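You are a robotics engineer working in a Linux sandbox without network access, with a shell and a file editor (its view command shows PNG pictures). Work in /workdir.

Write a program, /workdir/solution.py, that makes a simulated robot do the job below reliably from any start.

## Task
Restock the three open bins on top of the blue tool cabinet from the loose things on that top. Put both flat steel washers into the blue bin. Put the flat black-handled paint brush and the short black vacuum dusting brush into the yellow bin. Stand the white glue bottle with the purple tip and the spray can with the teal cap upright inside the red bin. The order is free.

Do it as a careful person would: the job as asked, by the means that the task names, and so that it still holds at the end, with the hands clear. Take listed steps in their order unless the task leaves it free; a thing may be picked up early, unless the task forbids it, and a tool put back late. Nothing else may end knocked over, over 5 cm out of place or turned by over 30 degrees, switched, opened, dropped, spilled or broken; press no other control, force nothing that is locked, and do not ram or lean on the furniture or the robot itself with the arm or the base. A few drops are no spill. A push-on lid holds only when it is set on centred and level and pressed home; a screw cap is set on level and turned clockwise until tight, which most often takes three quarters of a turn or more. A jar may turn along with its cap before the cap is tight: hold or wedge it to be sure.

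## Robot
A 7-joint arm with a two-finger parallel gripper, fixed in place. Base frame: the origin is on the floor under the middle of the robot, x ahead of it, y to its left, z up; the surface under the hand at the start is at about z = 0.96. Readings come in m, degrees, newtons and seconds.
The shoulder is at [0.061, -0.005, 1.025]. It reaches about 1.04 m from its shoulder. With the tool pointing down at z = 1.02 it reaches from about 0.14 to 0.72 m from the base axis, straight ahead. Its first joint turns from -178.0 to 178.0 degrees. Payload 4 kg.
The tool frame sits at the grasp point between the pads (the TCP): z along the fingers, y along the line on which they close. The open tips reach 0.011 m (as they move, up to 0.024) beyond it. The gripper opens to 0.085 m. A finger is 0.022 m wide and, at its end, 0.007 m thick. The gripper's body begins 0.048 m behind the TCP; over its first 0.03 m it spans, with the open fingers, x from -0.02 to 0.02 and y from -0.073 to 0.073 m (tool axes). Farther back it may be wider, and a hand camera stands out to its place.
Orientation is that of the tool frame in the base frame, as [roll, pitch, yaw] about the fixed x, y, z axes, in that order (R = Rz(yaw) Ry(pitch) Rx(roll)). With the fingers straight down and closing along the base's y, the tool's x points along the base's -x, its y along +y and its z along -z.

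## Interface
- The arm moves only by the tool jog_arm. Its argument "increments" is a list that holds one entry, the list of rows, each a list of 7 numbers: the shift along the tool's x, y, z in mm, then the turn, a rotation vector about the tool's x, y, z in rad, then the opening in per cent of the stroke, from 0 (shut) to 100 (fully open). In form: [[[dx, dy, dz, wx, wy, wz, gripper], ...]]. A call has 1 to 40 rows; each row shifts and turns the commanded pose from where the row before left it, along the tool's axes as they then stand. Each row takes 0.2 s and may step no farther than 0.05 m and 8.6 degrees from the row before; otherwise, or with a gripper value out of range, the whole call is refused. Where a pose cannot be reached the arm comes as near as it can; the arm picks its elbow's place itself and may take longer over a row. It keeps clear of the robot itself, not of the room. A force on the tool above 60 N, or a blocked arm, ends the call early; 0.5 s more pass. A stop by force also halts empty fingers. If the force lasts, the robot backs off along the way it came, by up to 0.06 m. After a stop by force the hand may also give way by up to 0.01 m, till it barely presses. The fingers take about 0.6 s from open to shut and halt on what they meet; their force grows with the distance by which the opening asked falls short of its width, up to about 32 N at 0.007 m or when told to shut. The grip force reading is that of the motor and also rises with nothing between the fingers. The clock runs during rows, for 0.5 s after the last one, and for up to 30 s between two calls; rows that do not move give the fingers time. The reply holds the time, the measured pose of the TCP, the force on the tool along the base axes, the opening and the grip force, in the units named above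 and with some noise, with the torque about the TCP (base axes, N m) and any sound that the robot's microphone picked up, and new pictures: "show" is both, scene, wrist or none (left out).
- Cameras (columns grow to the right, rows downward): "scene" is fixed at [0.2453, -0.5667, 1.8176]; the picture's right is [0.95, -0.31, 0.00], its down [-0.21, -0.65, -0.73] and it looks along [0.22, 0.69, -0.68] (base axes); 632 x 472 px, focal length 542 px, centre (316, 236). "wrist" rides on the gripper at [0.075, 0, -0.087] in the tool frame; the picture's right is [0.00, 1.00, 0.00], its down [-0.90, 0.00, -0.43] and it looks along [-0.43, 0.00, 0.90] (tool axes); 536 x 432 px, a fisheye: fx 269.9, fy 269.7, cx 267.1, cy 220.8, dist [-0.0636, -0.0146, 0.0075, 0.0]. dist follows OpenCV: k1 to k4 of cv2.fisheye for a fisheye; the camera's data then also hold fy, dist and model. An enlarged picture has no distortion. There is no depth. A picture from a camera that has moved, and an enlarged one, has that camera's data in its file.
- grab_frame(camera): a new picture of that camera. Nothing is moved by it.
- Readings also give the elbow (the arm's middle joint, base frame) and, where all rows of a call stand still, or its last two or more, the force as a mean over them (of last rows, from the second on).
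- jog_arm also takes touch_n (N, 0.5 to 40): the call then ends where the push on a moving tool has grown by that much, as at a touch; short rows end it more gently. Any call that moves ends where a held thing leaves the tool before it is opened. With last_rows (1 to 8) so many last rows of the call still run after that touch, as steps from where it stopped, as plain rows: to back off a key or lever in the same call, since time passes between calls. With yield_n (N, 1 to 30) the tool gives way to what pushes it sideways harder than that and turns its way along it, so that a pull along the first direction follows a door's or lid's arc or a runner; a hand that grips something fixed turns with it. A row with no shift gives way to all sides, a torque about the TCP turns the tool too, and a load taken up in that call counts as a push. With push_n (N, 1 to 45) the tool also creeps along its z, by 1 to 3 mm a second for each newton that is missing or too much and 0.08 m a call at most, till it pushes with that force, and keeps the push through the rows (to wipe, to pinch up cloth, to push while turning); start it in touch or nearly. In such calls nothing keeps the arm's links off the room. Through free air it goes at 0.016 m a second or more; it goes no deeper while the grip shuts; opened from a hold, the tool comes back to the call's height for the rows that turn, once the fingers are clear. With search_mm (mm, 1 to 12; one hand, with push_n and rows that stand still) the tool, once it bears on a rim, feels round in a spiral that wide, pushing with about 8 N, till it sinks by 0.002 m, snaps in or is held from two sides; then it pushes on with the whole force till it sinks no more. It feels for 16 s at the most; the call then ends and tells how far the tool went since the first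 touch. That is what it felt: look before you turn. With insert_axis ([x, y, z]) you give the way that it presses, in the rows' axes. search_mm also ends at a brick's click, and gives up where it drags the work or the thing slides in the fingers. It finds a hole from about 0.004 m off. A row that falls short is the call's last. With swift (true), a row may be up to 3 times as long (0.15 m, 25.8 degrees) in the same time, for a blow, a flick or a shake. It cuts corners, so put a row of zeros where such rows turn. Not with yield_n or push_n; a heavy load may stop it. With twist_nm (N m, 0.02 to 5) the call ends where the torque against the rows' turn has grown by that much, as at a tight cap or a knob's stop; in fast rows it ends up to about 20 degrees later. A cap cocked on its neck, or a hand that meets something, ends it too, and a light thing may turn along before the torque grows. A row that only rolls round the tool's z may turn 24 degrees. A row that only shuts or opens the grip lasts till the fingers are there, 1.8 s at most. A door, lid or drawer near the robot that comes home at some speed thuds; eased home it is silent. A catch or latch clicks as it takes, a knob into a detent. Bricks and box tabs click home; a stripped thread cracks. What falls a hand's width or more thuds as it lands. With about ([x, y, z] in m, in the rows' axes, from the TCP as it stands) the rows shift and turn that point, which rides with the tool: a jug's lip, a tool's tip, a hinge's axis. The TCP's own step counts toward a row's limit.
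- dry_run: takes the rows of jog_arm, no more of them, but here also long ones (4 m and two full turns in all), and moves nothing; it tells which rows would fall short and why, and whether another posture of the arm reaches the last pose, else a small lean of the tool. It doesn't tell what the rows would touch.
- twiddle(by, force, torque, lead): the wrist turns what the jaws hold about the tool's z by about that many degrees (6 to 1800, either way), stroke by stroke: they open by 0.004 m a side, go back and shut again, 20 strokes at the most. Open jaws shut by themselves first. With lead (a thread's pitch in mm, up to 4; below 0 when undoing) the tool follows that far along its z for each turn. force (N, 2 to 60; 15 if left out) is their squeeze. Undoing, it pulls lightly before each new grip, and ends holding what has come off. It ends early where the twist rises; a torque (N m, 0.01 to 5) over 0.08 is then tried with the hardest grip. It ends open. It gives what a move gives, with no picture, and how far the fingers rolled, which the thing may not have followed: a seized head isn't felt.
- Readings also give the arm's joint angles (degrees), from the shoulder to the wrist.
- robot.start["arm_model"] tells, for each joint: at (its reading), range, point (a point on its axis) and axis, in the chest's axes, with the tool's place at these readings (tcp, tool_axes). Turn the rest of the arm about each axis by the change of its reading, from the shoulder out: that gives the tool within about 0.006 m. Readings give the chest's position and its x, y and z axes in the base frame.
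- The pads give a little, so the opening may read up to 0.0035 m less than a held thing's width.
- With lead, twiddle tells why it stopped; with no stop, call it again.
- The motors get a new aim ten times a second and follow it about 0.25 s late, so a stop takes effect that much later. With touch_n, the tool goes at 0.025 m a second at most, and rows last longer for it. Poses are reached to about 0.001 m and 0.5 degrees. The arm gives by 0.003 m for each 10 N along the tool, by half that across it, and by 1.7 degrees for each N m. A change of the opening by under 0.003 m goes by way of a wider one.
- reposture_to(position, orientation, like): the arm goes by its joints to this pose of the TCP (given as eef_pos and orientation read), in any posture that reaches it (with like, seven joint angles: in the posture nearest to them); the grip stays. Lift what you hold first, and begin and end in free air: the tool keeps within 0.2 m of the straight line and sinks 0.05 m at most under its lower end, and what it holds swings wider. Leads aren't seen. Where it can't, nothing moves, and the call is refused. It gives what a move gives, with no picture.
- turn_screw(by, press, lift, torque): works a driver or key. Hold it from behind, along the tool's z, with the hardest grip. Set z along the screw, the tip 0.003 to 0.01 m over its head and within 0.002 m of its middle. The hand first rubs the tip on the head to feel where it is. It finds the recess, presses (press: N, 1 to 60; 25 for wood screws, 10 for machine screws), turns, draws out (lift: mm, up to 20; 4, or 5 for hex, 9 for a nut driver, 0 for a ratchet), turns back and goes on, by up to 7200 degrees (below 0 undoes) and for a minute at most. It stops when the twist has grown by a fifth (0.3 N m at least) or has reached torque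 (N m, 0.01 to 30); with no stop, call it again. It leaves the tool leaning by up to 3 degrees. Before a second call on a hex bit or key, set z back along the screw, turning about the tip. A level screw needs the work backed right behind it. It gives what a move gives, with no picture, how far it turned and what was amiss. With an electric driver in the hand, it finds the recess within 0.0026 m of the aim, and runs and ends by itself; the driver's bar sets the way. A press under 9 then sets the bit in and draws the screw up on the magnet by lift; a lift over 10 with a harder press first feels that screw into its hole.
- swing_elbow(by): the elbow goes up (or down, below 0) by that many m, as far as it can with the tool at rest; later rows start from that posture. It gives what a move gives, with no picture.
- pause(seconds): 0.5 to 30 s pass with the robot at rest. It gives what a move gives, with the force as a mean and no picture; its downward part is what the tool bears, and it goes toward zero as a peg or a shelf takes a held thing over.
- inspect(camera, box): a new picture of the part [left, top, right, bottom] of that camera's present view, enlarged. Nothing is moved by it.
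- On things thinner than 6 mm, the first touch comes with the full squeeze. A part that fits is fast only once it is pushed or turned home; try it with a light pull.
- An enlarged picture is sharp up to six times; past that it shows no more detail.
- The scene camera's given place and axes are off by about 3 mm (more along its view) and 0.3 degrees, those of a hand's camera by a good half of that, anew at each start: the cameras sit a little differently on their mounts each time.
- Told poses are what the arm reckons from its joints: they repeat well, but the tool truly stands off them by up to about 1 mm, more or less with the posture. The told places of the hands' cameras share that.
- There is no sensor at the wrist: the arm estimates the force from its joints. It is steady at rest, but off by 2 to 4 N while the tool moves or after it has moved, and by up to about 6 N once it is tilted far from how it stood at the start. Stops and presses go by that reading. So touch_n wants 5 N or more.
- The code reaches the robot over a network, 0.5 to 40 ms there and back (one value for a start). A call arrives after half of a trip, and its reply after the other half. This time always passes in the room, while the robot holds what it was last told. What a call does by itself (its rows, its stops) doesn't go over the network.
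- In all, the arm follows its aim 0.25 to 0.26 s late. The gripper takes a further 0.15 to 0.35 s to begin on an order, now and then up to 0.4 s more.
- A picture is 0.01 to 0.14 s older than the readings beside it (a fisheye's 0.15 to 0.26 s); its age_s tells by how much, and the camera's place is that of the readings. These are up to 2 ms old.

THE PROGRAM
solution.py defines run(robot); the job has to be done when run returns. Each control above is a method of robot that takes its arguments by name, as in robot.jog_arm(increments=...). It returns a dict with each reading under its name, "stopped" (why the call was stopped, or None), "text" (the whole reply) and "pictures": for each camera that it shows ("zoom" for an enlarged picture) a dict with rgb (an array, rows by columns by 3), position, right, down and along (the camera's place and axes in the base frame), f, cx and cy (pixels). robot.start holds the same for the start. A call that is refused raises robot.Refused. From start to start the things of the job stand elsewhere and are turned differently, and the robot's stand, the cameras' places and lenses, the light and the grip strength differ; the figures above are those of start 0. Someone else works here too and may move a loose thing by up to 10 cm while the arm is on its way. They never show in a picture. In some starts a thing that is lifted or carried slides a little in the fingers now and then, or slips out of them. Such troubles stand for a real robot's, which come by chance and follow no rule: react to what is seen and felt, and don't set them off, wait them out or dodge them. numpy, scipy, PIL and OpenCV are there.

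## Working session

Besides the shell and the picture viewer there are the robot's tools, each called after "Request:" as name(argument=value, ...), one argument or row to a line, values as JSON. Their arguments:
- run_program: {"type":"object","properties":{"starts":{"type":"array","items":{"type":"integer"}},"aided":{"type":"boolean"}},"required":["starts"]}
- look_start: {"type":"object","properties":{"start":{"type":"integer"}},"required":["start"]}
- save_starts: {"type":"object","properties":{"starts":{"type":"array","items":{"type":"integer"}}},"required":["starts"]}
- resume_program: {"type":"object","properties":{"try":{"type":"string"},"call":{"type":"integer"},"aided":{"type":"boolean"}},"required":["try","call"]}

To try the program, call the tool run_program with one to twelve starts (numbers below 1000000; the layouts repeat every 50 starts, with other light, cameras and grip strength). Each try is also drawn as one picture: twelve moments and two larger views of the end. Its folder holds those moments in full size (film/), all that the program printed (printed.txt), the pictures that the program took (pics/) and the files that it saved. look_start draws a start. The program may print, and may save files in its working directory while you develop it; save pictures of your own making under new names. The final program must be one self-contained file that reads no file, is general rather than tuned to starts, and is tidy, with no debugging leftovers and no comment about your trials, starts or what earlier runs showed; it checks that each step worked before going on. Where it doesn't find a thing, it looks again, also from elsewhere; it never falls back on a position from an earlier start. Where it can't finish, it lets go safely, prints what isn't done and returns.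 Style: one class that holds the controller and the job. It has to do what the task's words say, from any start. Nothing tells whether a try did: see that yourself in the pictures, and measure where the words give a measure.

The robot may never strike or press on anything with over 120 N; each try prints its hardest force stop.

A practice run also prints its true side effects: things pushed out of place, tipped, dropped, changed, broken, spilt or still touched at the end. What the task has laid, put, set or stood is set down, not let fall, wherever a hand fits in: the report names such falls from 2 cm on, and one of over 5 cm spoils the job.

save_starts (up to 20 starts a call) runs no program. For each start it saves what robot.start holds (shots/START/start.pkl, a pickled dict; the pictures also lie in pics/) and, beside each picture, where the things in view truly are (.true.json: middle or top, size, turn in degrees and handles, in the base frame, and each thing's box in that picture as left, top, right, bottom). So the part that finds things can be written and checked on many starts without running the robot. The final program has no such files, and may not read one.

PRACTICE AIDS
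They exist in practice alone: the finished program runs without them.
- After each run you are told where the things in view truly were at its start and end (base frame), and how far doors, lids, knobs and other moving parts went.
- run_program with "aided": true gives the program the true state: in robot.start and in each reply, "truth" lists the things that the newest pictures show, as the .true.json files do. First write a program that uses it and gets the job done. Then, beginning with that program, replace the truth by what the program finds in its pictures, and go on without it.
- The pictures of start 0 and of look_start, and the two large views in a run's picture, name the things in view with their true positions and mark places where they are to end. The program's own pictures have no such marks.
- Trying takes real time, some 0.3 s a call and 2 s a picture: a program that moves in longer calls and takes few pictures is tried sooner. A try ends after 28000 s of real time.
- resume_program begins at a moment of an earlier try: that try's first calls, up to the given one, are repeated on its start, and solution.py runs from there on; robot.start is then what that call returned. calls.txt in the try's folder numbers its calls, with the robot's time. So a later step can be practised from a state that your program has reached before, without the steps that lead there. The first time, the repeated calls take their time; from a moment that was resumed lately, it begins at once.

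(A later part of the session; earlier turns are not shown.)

```bash
cd /workdir; cat dev/build.sh; wc -l src/*; cat src/a_head.py src/b_see.py
```

```text
#!/bin/bash
# usage: build.sh [tail names...]
cd /workdir
cat src/[a-y]_*.py > solution.py
for t in "$@"; do cat dev/tail_$t.py >> solution.py; done
python3 -c "import ast;ast.parse(open('/workdir/solution.py').read())"
  368 src/a_head.py
  297 src/b_see.py
  158 src/c_look.py
  237 src/d_plan.py
   86 src/e_move.py
  185 src/f_job.py
 1331 total
"""Restock the three bins on the tool cabinet from the loose things on its top.

Lengths are in metres, angles in radians, and poses are 4 x 4 matrices in the base frame.
Most helpers work on whole batches of poses, so that plans and fits can be found by sampling.
"""
from collections import namedtuple
from contextlib import suppress
from types import SimpleNamespace

import cv2
import numpy as np
from scipy import fft
from scipy.ndimage import map_coordinates
from scipy.spatial.transform import Rotation

TOP = 0.96                    # height of the mat on the cabinet
BIN_FLOOR = 0.004             # heights above the mat
BIN_HEIGHT = 0.125
BIN_ROOM = (0.110, 0.068)     # half length and half width of a bin's floor
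MAT = (0.223, 0.334)          # half depth and half width of the mat
STROKE = 0.085
FAR = 0.09                    # nothing farther off than this matters for clearance
HOVER = 0.06                  # the last look at a thing is taken this far before the grip
LIFT = 0.03                   # the hold is checked at this height
NEAR = 0.025                  # the last stretch of setting down goes straight down
ATTEMPTS = 6                  # for each thing
CAMERA = np.array([0.075, 0, -0.087])
DOWN = np.diag([1.0, -1.0, -1.0, 1.0])

# A shape is a list of solids: middle x, y, z, half sizes x, y, z, and a radius added in x and y.
# A bin's x runs from its low front to its back. The cabinet has its rim, the wall and the shelf.
SHAPES = {
    "cabinet": [(-0.227, 0, 0, 0.004, 0.342, 0.012, 0), (0.227, 0, 0, 0.004, 0.342, 0.012, 0),
                (0, -0.338, 0, 0.231, 0.004, 0.012, 0), (0, 0.338, 0, 0.231, 0.004, 0.012, 0),
                (0.44, 0, 0.5, 0.2, 1.0, 0.6, 0), (0, 0.565, 0.5, 0.3, 0.2, 0.6, 0)],
    "bin": [(0, -0.073, 0.0625, 0.1175, 0.002, 0.0625, 0),
            (0, 0.073, 0.0625, 0.1175, 0.002, 0.0625, 0),
            (0.112, 0, 0.0625, 0.006, 0.075, 0.0625, 0),
            (-0.114, 0, 0.035, 0.0035, 0.075, 0.035, 0),
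            (-0.114, -0.069, 0.0625, 0.0035, 0.006, 0.0625, 0),
            (-0.114, 0.069, 0.0625, 0.0035, 0.006, 0.0625, 0)],
    "spray can": [(0, 0, 0.088, 0, 0, 0.088, 0.033)],
    "glue bottle": [(0, 0, 0.054, 0, 0, 0.054, 0.033), (0, 0, 0.115, 0, 0, 0.007, 0.024),
                    (0, 0, 0.136, 0, 0, 0.014, 0.0145), (0, 0, 0.162, 0, 0, 0.013, 0.006)],
    "paint brush": [(-0.035, 0, 0.006, 0.045, 0, 0.006, 0.0095),
                    (0.058, 0, 0.006, 0.038, 0.021, 0.006, 0)],
    "dusting brush": [(0, 0, -0.015, 0, 0, 0.041, 0.0145), (0.0155, 0, 0.039, 0, 0, 0.019, 0.023)],
    "washer": [(0, 0, 0.0013, 0, 0, 0.0013, 0.012)],
}

# For each kind of thing, in the order of work: its bin, how many there are, its width where it is
# gripped and the least that reads as a hold, the openings with which the fingers come, squeeze and
# go, the pitch and roll of the tool that it bears, and how far back from its middle it is gripped.
# The can is taken aslant, to reach its body below the push-on cap. A washer is squeezed only lightly,
# or it springs out from between the fingertips.
Handling = namedtuple("Handling", "bin count width least come squeeze go pitch roll span")
JOB = {
    "spray can": Handling("red", 1, 0.066, 0.050, 0.085, [0], 0.080, (0.85, 1.15), 0, 0),
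    "glue bottle": Handling("red", 1, 0.0285, 0.019, 0.060, [0], 0.052, (-0.3, 0.9), 0, 0),
    "paint brush": Handling("yellow", 1, 0.016, 0.007, 0.036, [0], 0.025, (-0.5, 0.7), 0, -0.07),
    "dusting brush": Handling("yellow", 1, 0.029, 0.019, 0.052, [0], 0.038, (-0.5, 0.7), 0.4, -0.04),
    "washer": Handling("blue", 2, 0.024, 0.0224, 0.038, [0.0255, 0.0215], 0.030, (0, 0), 0, 0),
}
TINTS = {"red": (1, -0.5, -0.5), "blue": (-1, 0, 1), "yellow": (0.5, 0.5, -1)}
BINS = tuple(TINTS)
TALL = {"spray can": 0.033, "glue bottle": 0.021}     # height of the axis when it lies
MIDDLE = 0.088                                        # half the height of either

# For the flat things: the height of the outline and of the top, and the least score of a sighting
# on the mat and in a bin.
Flat = namedtuple("Flat", "outline top on_mat in_bin")
FLAT = {"washer": Flat(0.002, 0.0025, 0.7, 0.7), "paint brush": Flat(0.008, 0.011, 0.47, 0.63),
        "dusting brush": Flat(0.018, 0.033, 0.62, 0.67)}

# The choices in setting down, lowest and highest: x and y in the bin, the tool's yaw, its added lean
# in x and y, the gap left below, and the shift in x and y and the outward lean above the bin.
PLACING = np.array([(-0.09, -0.05, -2.6, -0.6, -0.6, 0, -0.12, -0.08, 0),
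                    (0.09, 0.05, 2.6, 0.6, 0.6, 0.016, 0.04, 0.08, 0.5)])

# Colours as ranges of OpenCV's hue, saturation and value.
COLOURS = {
    "red": [((0, 105, 28), (9, 255, 255)), ((162, 105, 28), (180, 255, 255))],
    "yellow": [((17, 115, 70), (34, 255, 255))],
    "blue": [((101, 80, 35), (122, 255, 255))],
    "teal": [((76, 80, 45), (98, 255, 255))],
    "purple": [((125, 65, 55), (152, 255, 255))],
    "white": [((0, 0, 105), (180, 70, 255))],
    "label": [((0, 0, 85), (180, 80, 255)), ((76, 60, 45), (98, 255, 255))],
}


def shift(x=0.0, y=0.0, z=0.0):
    step = np.stack(np.broadcast_arrays(x, y, z), -1)
    pose = np.tile(np.eye(4), step.shape[:-1] + (1, 1))
    pose[..., :3, 3] = step
    return pose


def turn(x=0.0, y=0.0, z=0.0):
    vector = np.stack(np.broadcast_arrays(x, y, z), -1)
    pose = np.tile(np.eye(4), vector.shape[:-1] + (1, 1))
    matrix = Rotation.from_rotvec(vector.reshape(-1, 3)).as_matrix()
    pose[..., :3, :3] = matrix.reshape(vector.shape[:-1] + (3, 3))
    return pose


def lean(x, y):
    """The turn that swings what points down toward the level direction (x, y), by its length."""
    return turn(y, -x)


def ground(x, y, heading, height=0.0):
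    return shift(x, y, TOP + height) @ turn(z=heading)


def heading_of(pose):
    return np.arctan2(pose[..., 1, 0], pose[..., 0, 0])


def wrap(angle):
    return (angle + np.pi) % (2 * np.pi) - np.pi


def tool_pose(reading):
    pose = shift(*reading["eef_pos"])
    pose[:3, :3] = Rotation.from_euler("xyz", reading["orientation"], degrees=True).as_matrix()
    return pose


def to_pose(vector):
    x, y, z, lean_x, lean_y, yaw = np.moveaxis(vector, -1, 0)
    return shift(x, y, z) @ lean(lean_x, lean_y) @ turn(z=yaw) @ DOWN


def to_vector(pose):
    """A tool pose as its place, its lean in x and y, and its yaw, which is least facing outward."""
    (x, y, z), finger = np.moveaxis(pose[..., :3, 3], -1, 0), np.moveaxis(pose[..., :3, 2], -1, 0)
    leaning = finger[:2] / np.sinc(np.arccos(np.clip(-finger[2], -1, 1)) / np.pi)
    azimuth = np.arctan2(y, x)
    return np.stack([x, y, z, *leaning, azimuth + wrap(heading_of(lean(*-leaning) @ pose) - azimuth)], -1)


def between(start, end, count):
    """Poses on the straight ways from each start to its end."""
    start, end = to_vector(start), to_vector(end)
    end[..., 5] = start[..., 5] + wrap(end[..., 5] - start[..., 5])
    return to_pose(np.linspace(start, end, count, axis=-2))


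def apart(first, second):
    """How far two poses are apart, a turn counted at an arm of 0.12 m."""
    difference = (first - second)[..., :3, :] * (0.085, 0.085, 0.085, 1)
    return np.linalg.norm(difference, axis=(-2, -1))


def apply(pose, points):
    return points @ np.swapaxes(pose[..., :3, :3], -1, -2) + pose[..., None, :3, 3]


def over(value, limit, scale):
    """A penalty that is nil up to the limit and one at a scale beyond it."""
    return (np.maximum(value - limit, 0) / scale) ** 2


def ring(radius, z, count=16):
    angle = np.arange(count) * 2 * np.pi / count
    return np.column_stack([radius * np.cos(angle), radius * np.sin(angle), np.full(count, z)])


def along(corners, step):
    """Evenly spaced points on a line through the corners."""
    corners = np.array(corners, float)
    way = np.r_[0, np.cumsum(np.linalg.norm(np.diff(corners, axis=0), axis=1))]
    at = np.linspace(0, way[-1], max(2, round(way[-1] / step) + 1))
    return np.column_stack([np.interp(at, way, column) for column in corners.T])


def skin(solids):
    """Points spread over the sides of a shape."""
    points = []
    for x, y, z, half_x, half_y, half_z, radius in solids:
        circle = apply(turn(z=np.pi / 16), ring(1, 0))
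        edge = np.sign(circle) * (half_x, half_y, 0) + radius * circle
        edge = along([*edge, edge[0]], 0.012)[:-1] + (x, y, z)
        spiral = np.tile(edge, (int(np.ceil(half_z / 0.03 - 0.25)), 1))
        spiral[:, 2] += np.linspace(-half_z, half_z, len(spiral))
        points += [edge - (0, 0, half_z), spiral, edge + (0, 0, half_z)]
    return np.vstack(points)


def body(kind, base, rest=np.eye(4), solids=None):
    """A thing: its level frame on what it rests on, and how its shape lies in that frame."""
    return SimpleNamespace(kind=kind, base=base, rest=rest, solids=solids or SHAPES[kind])


def is_fallen(thing):
    return thing.kind in TALL and thing.rest[2, 2] < 0.5


def aside(first, second):
    """The level distance between two frames."""
    return np.linalg.norm((first - second)[..., :2, 3], axis=-1)


def distance(points, bodies):
    """Signed distance from each point to the nearest of the bodies, up to FAR."""
    flat = np.ascontiguousarray(points.reshape(-1, 3).T, np.float32)
    nearest = np.full(flat.shape[1], FAR, np.float32)
    for thing in bodies:
        solids = np.array(thing.solids, np.float32)
        inverse = np.linalg.inv(thing.base @ thing.rest).astype(np.float32)
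        local = inverse[:3, :3] @ flat + inverse[:3, 3:]
        extent = solids[:, 3:6] + solids[:, 6:] + 0.07
        low, high = (solids[:, :3] - extent).min(0), (solids[:, :3] + extent).max(0)
        near = np.flatnonzero(((local > low[:, None]) & (local < high[:, None])).all(0))
        local, best = local[:, near], nearest[near]
        for solid in solids:
            x, y, z = np.abs(local - solid[:3, None]) - solid[3:6, None]
            best = np.minimum(best, corner_distance(corner_distance(x, y) - solid[6], z))
        nearest[near] = best
    return nearest.reshape(points.shape[:-1])


def corner_distance(a, b):
    return np.sqrt(np.maximum(a, 0) ** 2 + np.maximum(b, 0) ** 2) + np.minimum(np.maximum(a, b), 0)


def tip_reach(width):
    """How far the fingertips stand beyond the TCP: they swing on links as they open."""
    return np.sqrt(0.0572 ** 2 - (width / 2 - 0.0059) ** 2) - 0.033


def tip_corners(width):
    return np.array([(x, side * (width / 2 + y), tip_reach(width))
                     for x in (-0.011, 0.011) for y in (0, 0.007) for side in (-1, 1)])


def hand_balls(width):
    """The fingers, the gripper, its cameras and the wrist as balls (x, y, z, radius), tool frame."""
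    inner, tip = 500 * width, 1000 * tip_reach(width)
    knuckle = (np.interp(width, (0, 0.03, 0.06, STROKE), (56, 60.5, 62.5, 62)), -63 - 295 * width)
    side = [(x, inner + 3.5, tip - 4, 4.5) for x in (-7, 0, 7)]
    side += [(x, inner + 6.5, tip - z, 7) for x in (-4, 4) for z in (12, 23, 34)]
    side += [(x, y, z, 7) for x in (-7.5, 7.5) for y, z in along([(inner + 24, tip - 50), knuckle], 12)]
    side += [(x, y, z, 7) for x in (-13, 13) for y, z in along([(inner + 7, tip - 45), (13, -78)], 19)]
    side += [(0, 12, -63, 16), (0, 27, -83, 17), (-47, 10, -91, 9), (-47, 10, -112, 10),
             (-39, 10, -91, 9), (84, 7, -90, 8), (91, 7, -103, 8), (71, 7, -96, 8), (78, 7, -109, 8),
             (64, 34, -152, 14), (64, 12, -152, 14), (44, 34, -152, 14)]
    middle = [(*point, 8) for point in ring(30, -110, 14)]
    middle += [(58, 0, -112, 7), (45, 0, -118, 7), (0, 0, -310, 50)]
    middle += [(0, 0, z, 39) for z in (-138, -160, -190, -220, -250, -280)]
    side = np.array(side)
    return np.vstack([side, side * (1, -1, 1, 1), middle]) / 1000


def project(view, points):
    """Columns and rows of points in a view's picture."""
    ray = points - view["position"]
    x, y, z = ray @ view["right"], ray @ view["down"], ray @ view["along"]
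    if view.get("model") == "fisheye":
        radius = np.hypot(x, y) + 1e-9
        angle = np.minimum(np.arctan2(radius, z), 1.5)
        scale = angle * np.polyval([*view["dist"][::-1], 1], angle ** 2) / radius
    else:
        scale = 1 / np.maximum(z, 0.01)
    return (view["cx"] - 0.5 + view["f"] * scale * x,
            view["cy"] - 0.5 + view.get("fy", view["f"]) * scale * y)


def sample(view, image, points, outside=0.0):
    column, row = project(view, points)
    return map_coordinates(image, [row, column], order=1, cval=outside, output=np.float32)


def colour_mask(view, colour):
    return np.any([cv2.inRange(view["hsv"], low, high) for low, high in COLOURS[colour]], axis=0)


def disc(radius):
    return cv2.getStructuringElement(cv2.MORPH_ELLIPSE, (2 * radius + 1,) * 2)


def grow(mask, pixels):
    return cv2.dilate(mask.astype(np.uint8), disc(pixels)) > 0


def coloured_parts(kind):
    """The convex parts of a bin (named by its colour) or of a tall thing, by their colour.

    The first colour is the one whose outline shows sharply.
    """
    if kind == "spray can":
        cap = [ring(0.033, z, 30) for z in (0.131, 0.15, 0.17)] + [ring(0.029, 0.1755, 30)]
        return {"teal": [np.vstack(cap)], "label": [ring(0.031, z, 12) for z in (0.008, 0.05, 0.09)]}
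    if kind == "glue bottle":
        collar = [ring(0.0143, z, 20) for z in (0.134, 0.141, 0.149)]
        nozzle = [ring(0.007, 0.153, 8), ring(0.005, 0.164, 8), ring(0.003, 0.175, 8)]
        return {"purple": [np.vstack(collar), np.vstack(nozzle)],
                "white": [ring(0.017, 0.092), ring(0.014, 0.108)]}
    high = np.array([(-0.1165, 0.075, 0.125), (0.1165, 0.075, 0.125), (-0.116, 0.073, 0.069)])
    low = np.array([(-0.113, 0.071, 0.001), (0.113, 0.071, 0.001)])
    mirror = np.array((1, -1, 1))
    side = np.array([high[0], high[1], low[1], low[0]])
    walls = [side, side * mirror, [high[1], high[1] * mirror, low[1] * mirror, low[1]],
             [high[2], high[2] * mirror, low[0] * mirror, low[0]], [*low, *low[::-1] * mirror]]
    return {kind: [np.vstack([along([wall[i - 1], wall[i]], 0.012) for i in range(4)])
                   for wall in walls]}


def contour(eye, parts):
    """Which points of the convex parts lie on their common outline, as seen from the eye."""
    sight = np.vstack(parts).mean(0) - eye
    across = np.linalg.svd(sight[None])[2][1:]
    canvas, drawn = np.zeros((1000, 1000), np.uint8), []
    for part in parts:
        ray = part - eye
        flat = ray @ across.T * (sight @ sight / np.maximum(ray @ sight, 1e-4))[:, None]
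        drawn.append(np.int32(np.clip(1500 * flat + 500, 2, 997)))
        cv2.fillConvexPoly(canvas, cv2.convexHull(drawn[-1]), 1)
< truncated lines 334-421 >
..."A picture with its colours and the pixels that the arm or the lens's rim hides."""
        view = dict(picture, on_hand=on_hand)
        view["hsv"] = cv2.cvtColor(cv2.GaussianBlur(view["rgb"], (0, 0), 0.7), cv2.COLOR_RGB2HSV)
        hidden = np.zeros(view["rgb"].shape[:2], np.uint8)
        if view.get("model") == "fisheye":
            hidden[:] = 1
            cv2.circle(hidden, (round(view["cx"]), round(view["cy"])), round(0.97 * view["f"]), 0, -1)
        balls = hand_balls(self.reading["gripper_width"])
        forearm = apply(self.pose, np.array([(0, 0, -self.links[2]), (0, 0, -0.2)]))
        arm = along([self.shoulder - (0, 0, 0.3), self.shoulder, self.reading["elbow"], *forearm], 0.03)
        for middle, radius in [*zip(apply(self.pose, balls[:, :3]), balls[:, 3] + 0.003),
                               *((point, 0.075) for point in arm)]:
            ray = middle - view["position"]
            if ray @ view["along"] > 0.03:
                across = np.linalg.svd(ray[None])[2][1:]
                edge = np.column_stack(project(view, middle + ring(radius, 0)[:, :2] @ across))
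                cv2.fillConvexPoly(hidden, cv2.convexHull(edge.round().astype(np.int32)), 1)
        return dict(view, hidden=hidden > 0)

    @staticmethod
    def beyond(view, colour, points):
        """By how many pixels points lie outside a colour (inside: below 0; hidden: not a number)."""
        if colour not in view:
            mask = colour_mask(view, colour).astype(np.uint8)
            gap = (cv2.distanceTransform(1 - mask, cv2.DIST_L2, 3) + mask - 0.5
                   - cv2.distanceTransform(mask, cv2.DIST_L2, 3))
            view[colour] = np.where(view["hidden"], np.float32(np.nan), gap.clip(-99, 99))
        return sample(view, view[colour], points, np.nan)

    def in_sight(self, view, kind, pose, points):
        """Those points of a thing at a pose, if one is given, that no bin or tall thing hides."""
        if pose is None:
            return points
        rays = view["position"] - apply(pose, points)
        rays *= np.minimum(0.35 / np.linalg.norm(rays, axis=1, keepdims=True), 1)
        way = apply(pose, points) + np.linspace(0, 1, 60)[:, None, None] * rays
        others = self.bins | {thing.kind: thing for thing in self.things if thing.kind in TALL}
        if self.held:
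            others["held"] = body(self.held.kind, self.pose @ self.held.base, self.held.rest)
        others.pop(kind, None)
        return points[distance(way, others.values()).min(0) > 0.003]

    def marks(self, views, kind, pose=None):
        """For each view and each colour of a thing, the points at which that colour is to be seen."""
        return [(view, colour, self.in_sight(view, kind, pose, np.vstack(parts)[::3]))
                for colour, parts in coloured_parts(kind).items() for view in views]

    def stray(self, marks, poses):
        """The share of a thing's marks that would lie outside their colours at each pose."""
        total, weight = 0.06, 0.1
        for view, colour, points in marks:
            gap = self.beyond(view, colour, apply(poses, points))
            total += np.nan_to_num(np.sqrt(np.clip(gap - 1, 0, 20) / 20), nan=0.06).sum(-1)
            weight += np.where(np.isnan(gap), 0.1, 1).sum(-1)
        return total / weight

    def fit(self, views, kind, near, span, rest=np.eye(4), first=600):
        """The ground frame, within a span (x, y, heading) of another, that suits a thing's colours.

        Also gives the misfit: near 0 where its outline is seen there, 1 where it is not.
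        """
        def stray(tries):
            return self.stray(marks, ground(*tries.T) @ rest)

        def misfit(tries):
            poses, total, weight = ground(*tries.T) @ rest, 1, 1
            for view, points in zip(views, edges):
                slack = 0.003 if view["on_hand"] else 0.012
                slack = 1 + slack * view["f"] / np.linalg.norm(placed[0][0] - view["position"])
                gap = np.abs(self.beyond(view, colour, apply(poses, points))) / slack
                trust = 1.0 if view["on_hand"] else 0.5
                total += trust * np.nan_to_num(1 - np.exp(-gap ** 2), nan=0.1).sum(-1)
                weight += trust * np.where(np.isnan(gap), 0.1, 1).sum(-1)
            return total / weight + (0 if kind in BINS else stray(tries))

        colour, parts = next(iter(coloured_parts(kind).items()))
        middle, fine = np.r_[near[:2, 3], heading_of(near)], np.minimum(span, (0.015, 0.015, 0.1))
        if span[0] > fine[0]:
            marks = self.marks(views, kind)
            middle, _ = self.minimise(stray, middle - span, middle + span, first, 8, 100, [middle])
        for reach in (fine, fine / 3):
            pose = ground(*middle) @ rest
            marks, placed = self.marks(views, kind, pose), [apply(pose, part) for part in parts]
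            edges = [self.in_sight(view, kind, pose, np.vstack(parts)[contour(view["position"], placed)])
                     for view in views]
            middle, cost = self.minimise(misfit, middle - reach, middle + reach, 80, 5, 30, [middle])
        return ground(*middle), cost

    def find_cabinet(self, views):
        """Fit the blue rim with the dark mat inside it."""
        corners = np.array([(1, 1), (-1, 1), (-1, -1), (1, -1), (1, 1)])
        rim, inside = (along(np.column_stack([corners * np.add(MAT, by), np.full(5, z)]), 0.03)
                       for by, z in ((0.004, 0.012), (-0.02, 0)))
        maps = []
        for view in views:
            off = cv2.distanceTransform(np.uint8(~colour_mask(view, "blue")), cv2.DIST_L2, 3)
            on_top = (view["hsv"][..., 2] < 90) & (view["hsv"][..., 1] < 80)
            on_top |= colour_mask(view, "red") | colour_mask(view, "yellow")
            maps += [(view, np.sqrt(np.minimum(off / 20, 1)), rim),
                     (view, cv2.GaussianBlur(np.float32(~on_top), (0, 0), 3), inside)]

        def cost(tries):
            poses = ground(*tries.T)
            return np.mean([sample(view, image, apply(poses, points), 0.7).mean(-1)
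                            for view, image, points in maps], axis=0)

        best, misfit = self.minimise(cost, (0.4, -0.25, -0.2), (0.85, 0.25, 0.2), 3000, 12, 200)
        return body("cabinet", ground(*best)) if misfit < 0.6 else None

    def find_bin(self, views, colour):
        """The likeliest ground frame of a bin, anywhere on the cabinet, and its misfit."""
        fits = []
        while len(fits) < 12 and not any(misfit < 0.4 for _, misfit in fits):
            rough, _ = self.fit(views, colour, self.cabinet.base, (0.18, 0.29, np.pi), first=2500)
            fits += [self.fit(views, colour, rough @ turn(z=quarter * np.pi / 2), (0.05, 0.05, 0.4),
                              first=150) for quarter in range(4)]
        self.note("bin", colour, [round(float(f[1]), 2) for f in fits])
        return min(fits, key=lambda fit: fit[1])

    def find_tall(self, views, kind, near, span):
        """The sighting, if any, of a tall thing within a span of a place, standing or fallen over."""
        stands, misfit = self.fit(views, kind, near, (*span, 0), first=2500)
        self.note("tall", kind, misfit)
        if misfit > 0.5:
            rest = lying(TALL[kind]) @ shift(z=-MIDDLE)
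            lies, other = self.fit(views, kind, near, (*span, np.pi), rest, first=8000)
            self.note("lying", kind, other)
            if other < min(misfit, 0.8):
                return [body(kind, lies, rest)]
        return [body(kind, stands)] if misfit < 0.8 else []

    def surface(self, view, colour, height, others, window=None):
        """A view redrawn from above, 1 mm to the pixel, on the mat or on a bin's floor.

        Gives the frame of the drawing, the points that its pixels show, and which of them are not
        hidden by the hand, the bins or the other things.
        """
        owner, half = (self.bins[colour], BIN_ROOM) if colour else (self.cabinet, MAT)
        frame = owner.base @ shift(z=BIN_FLOOR if colour else 0)
        low, high = -np.array(half), np.array(half)
        if window:
            middle = (np.linalg.inv(frame) @ window[0])[:2, 3].clip(low, high)
            low, high = np.maximum(low, middle - window[1]), np.minimum(high, middle + window[1])
        frame = frame @ shift(*low)
        x, y = np.mgrid[0:high[0] - low[0]:0.001, 0:high[1] - low[1]:0.001]
        points = apply(frame, np.stack([x, y, np.full_like(x, height)], -1))
        hidden = sample(view, np.float32(view["hidden"]), points, 1) > 0
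        eye = apply(np.linalg.inv(frame), view["position"][None])[0]
        shadow = np.zeros(x.shape, np.uint8)
        for thing in [*self.bins.values(), *others]:
            for solids in [[solid] for solid in thing.solids] if thing is owner else [thing.solids]:
                ray = apply(np.linalg.inv(frame) @ thing.base @ thing.rest, skin(solids)) - eye
                cast = eye + ray * ((height - eye[2]) / np.minimum(ray[:, 2:], -0.005))
                cv2.fillConvexPoly(shadow, cv2.convexHull(np.int32(1000 * cast[:, 1::-1])), 1)
        return frame, points, ~grow(hidden | (shadow > 0), 4)

    def find_flat(self, view, kind, colour=None, window=None):
        """The best matches of a flat thing in a view, on the mat or in a bin, each with its score."""
        others = [thing for thing in self.things
                  if thing.kind in TALL or (kind == "dusting brush" != thing.kind and not colour)]
        frame, points, seen = self.surface(view, colour, FLAT[kind].outline, others, window)
        if seen.sum() < 500:
            return []
        pixel = view["f"] * 0.001 / np.linalg.norm(points[seen].mean(0) - view["position"])
        rgb = cv2.GaussianBlur(np.float32(view["rgb"]), (0, 0), max(0.5, 0.5 * pixel))
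        shade = np.log(rgb.mean(2) + 10)
        if colour:
            shade = -np.log(np.maximum(rgb @ np.float32(TINTS[colour]), 0) + 40)
        shade = cv2.GaussianBlur(sample(view, shade, points), (0, 0), 0.8)
        if kind == "dusting brush" and not colour:      # black on black: its fine detail gives it away
            detail = np.hypot(*np.gradient(shade - cv2.GaussianBlur(shade, (0, 0), 2)))
            detail = 1 - np.exp(-(detail / (4 * np.median(detail[seen]))) ** 2)
            shade = 0.5 * cv2.morphologyEx(shade - 2 * detail, cv2.MORPH_OPEN, disc(3))
            shade = cv2.GaussianBlur(cv2.dilate(shade, disc(1)), (0, 0), 1.5)
        slope = np.tensordot((1, 1j), np.gradient(shade), 1)
        tone = np.tanh(2 * (shade - np.median(shade[seen])))
        share = 0 if kind == "washer" else 0.4
        slope *= (1 - share) * seen / np.hypot(np.abs(slope), 0.04)
        tone *= share * seen
        found = []
        for rest, outline in outlines(kind, not colour):
            for place, score in self.matches(slope, tone, stencil(outline),
                                             1 if kind == "washer" else 72):
                found.append(body(kind, frame @ shift(*place[:2]) @ turn(z=place[2]), rest))
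                found[-1].score = score
        self.note("flat", kind, colour, [round(float(f.score), 2) for f in self.distinct(found)[:3]])
        least = FLAT[kind].in_bin if colour else FLAT[kind].on_mat
        return self.distinct([thing for thing in found if thing.score > least])

    def find_contents(self, view, colour):
        """Boxes round whatever lies in a bin: all that has not the hue of its floor."""
        frame, points, seen = self.surface(view, colour, 0.008, self.things)
        rgb = np.stack([sample(view, view["rgb"][..., band], points) for band in range(3)], -1)
        hue = cv2.GaussianBlur(rgb + 1, (0, 0), 1.5)
        hue /= hue.sum(-1, keepdims=True)
        floor = np.median(hue[seen], axis=0) - 1 / 3
        foreign = seen & ((hue - 1 / 3) @ floor < 0.4 * floor @ floor)
        boxes = []
        for blob in cv2.findContours(np.uint8(grow(foreign, 3)), cv2.RETR_EXTERNAL,
                                     cv2.CHAIN_APPROX_SIMPLE)[0]:
            (x, y), (length, width), angle = cv2.minAreaRect(blob[..., ::-1])
            if length * width > 400:
                boxes.append(body("contents", frame @ shift(x / 1000, y / 1000) @ turn(z=np.radians(angle)),
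                                  solids=[(0, 0, 0.02, length / 2000, width / 2000, 0.02, 0)]))
                self.note("contents", colour, x, y, length, width)
        return boxes

    def matches(self, slope, tone, marks, headings):
        """The few places (x, y, heading) where a stencil suits a drawing's slopes and tones best."""
        def cost(places):
            spin = np.exp(1j * places[:, 2:])
            score = 0
            for image, points, weights in ((slope, marks.edge, marks.normals * spin),
                                           (tone, marks.fill, marks.tones)):
                cells = 1000 * (points * spin + (places[:, :2] @ (1, 1j))[:, None])
                values = map_coordinates(image, [cells.real, cells.imag], order=1)
                score += (values * weights.conj()).real.sum(-1)
            return -score

        def spectrum(points, weights):
            stamp = np.zeros(size, np.complex64)
            cells = np.round(points / 0.002)
            np.add.at(stamp, (np.int32(cells.real), np.int32(cells.imag)), weights)
            return fft.fft2(stamp).conj()

        rows, columns = len(tone) // 2, len(tone.T) // 2
        size = [fft.next_fast_len(side + 52) for side in (rows, columns)]
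        slopes, tones = (fft.fft2(np.complex64(image[:2 * rows, :2 * columns])
                                  .reshape(rows, 2, columns, 2).mean((1, 3)), size)
                         for image in (slope, tone))
        angles = np.arange(headings) * 2 * np.pi / headings
        scores = [fft.ifft2(slopes * spectrum(marks.edge * spin, marks.normals * spin)
                            + tones * spectrum(marks.fill * spin, marks.tones)).real[:rows, :columns]
                  for spin in np.exp(1j * angles)]
        best, which = np.max(scores, axis=0), np.argmax(scores, axis=0)
        span = (0.004, 0.004, 0.08 * (headings > 1))
        for _ in range(3):
            i, j = np.unravel_index(best.argmax(), best.shape)
            best[max(i - 8, 0):i + 9, max(j - 8, 0):j + 9] = -1
            place = np.array([0.002 * i, 0.002 * j, angles[which[i, j]]])
            place, lowest = self.minimise(cost, place - span, place + span, 80, 6, 30, [place])
            yield place, -lowest

    @staticmethod
    def distinct(matches):
        """The matches from best to worst, without those that repeat a better one."""
        kept = []
        for match in sorted(matches, key=lambda thing: -thing.score):
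            if all(aside(match.base, other.base) > 0.018 for other in kept):
                kept.append(match)
        return kept

    def note(self, *words):
        pass

    @property
    def pose(self):
        return tool_pose(self.reading)
```

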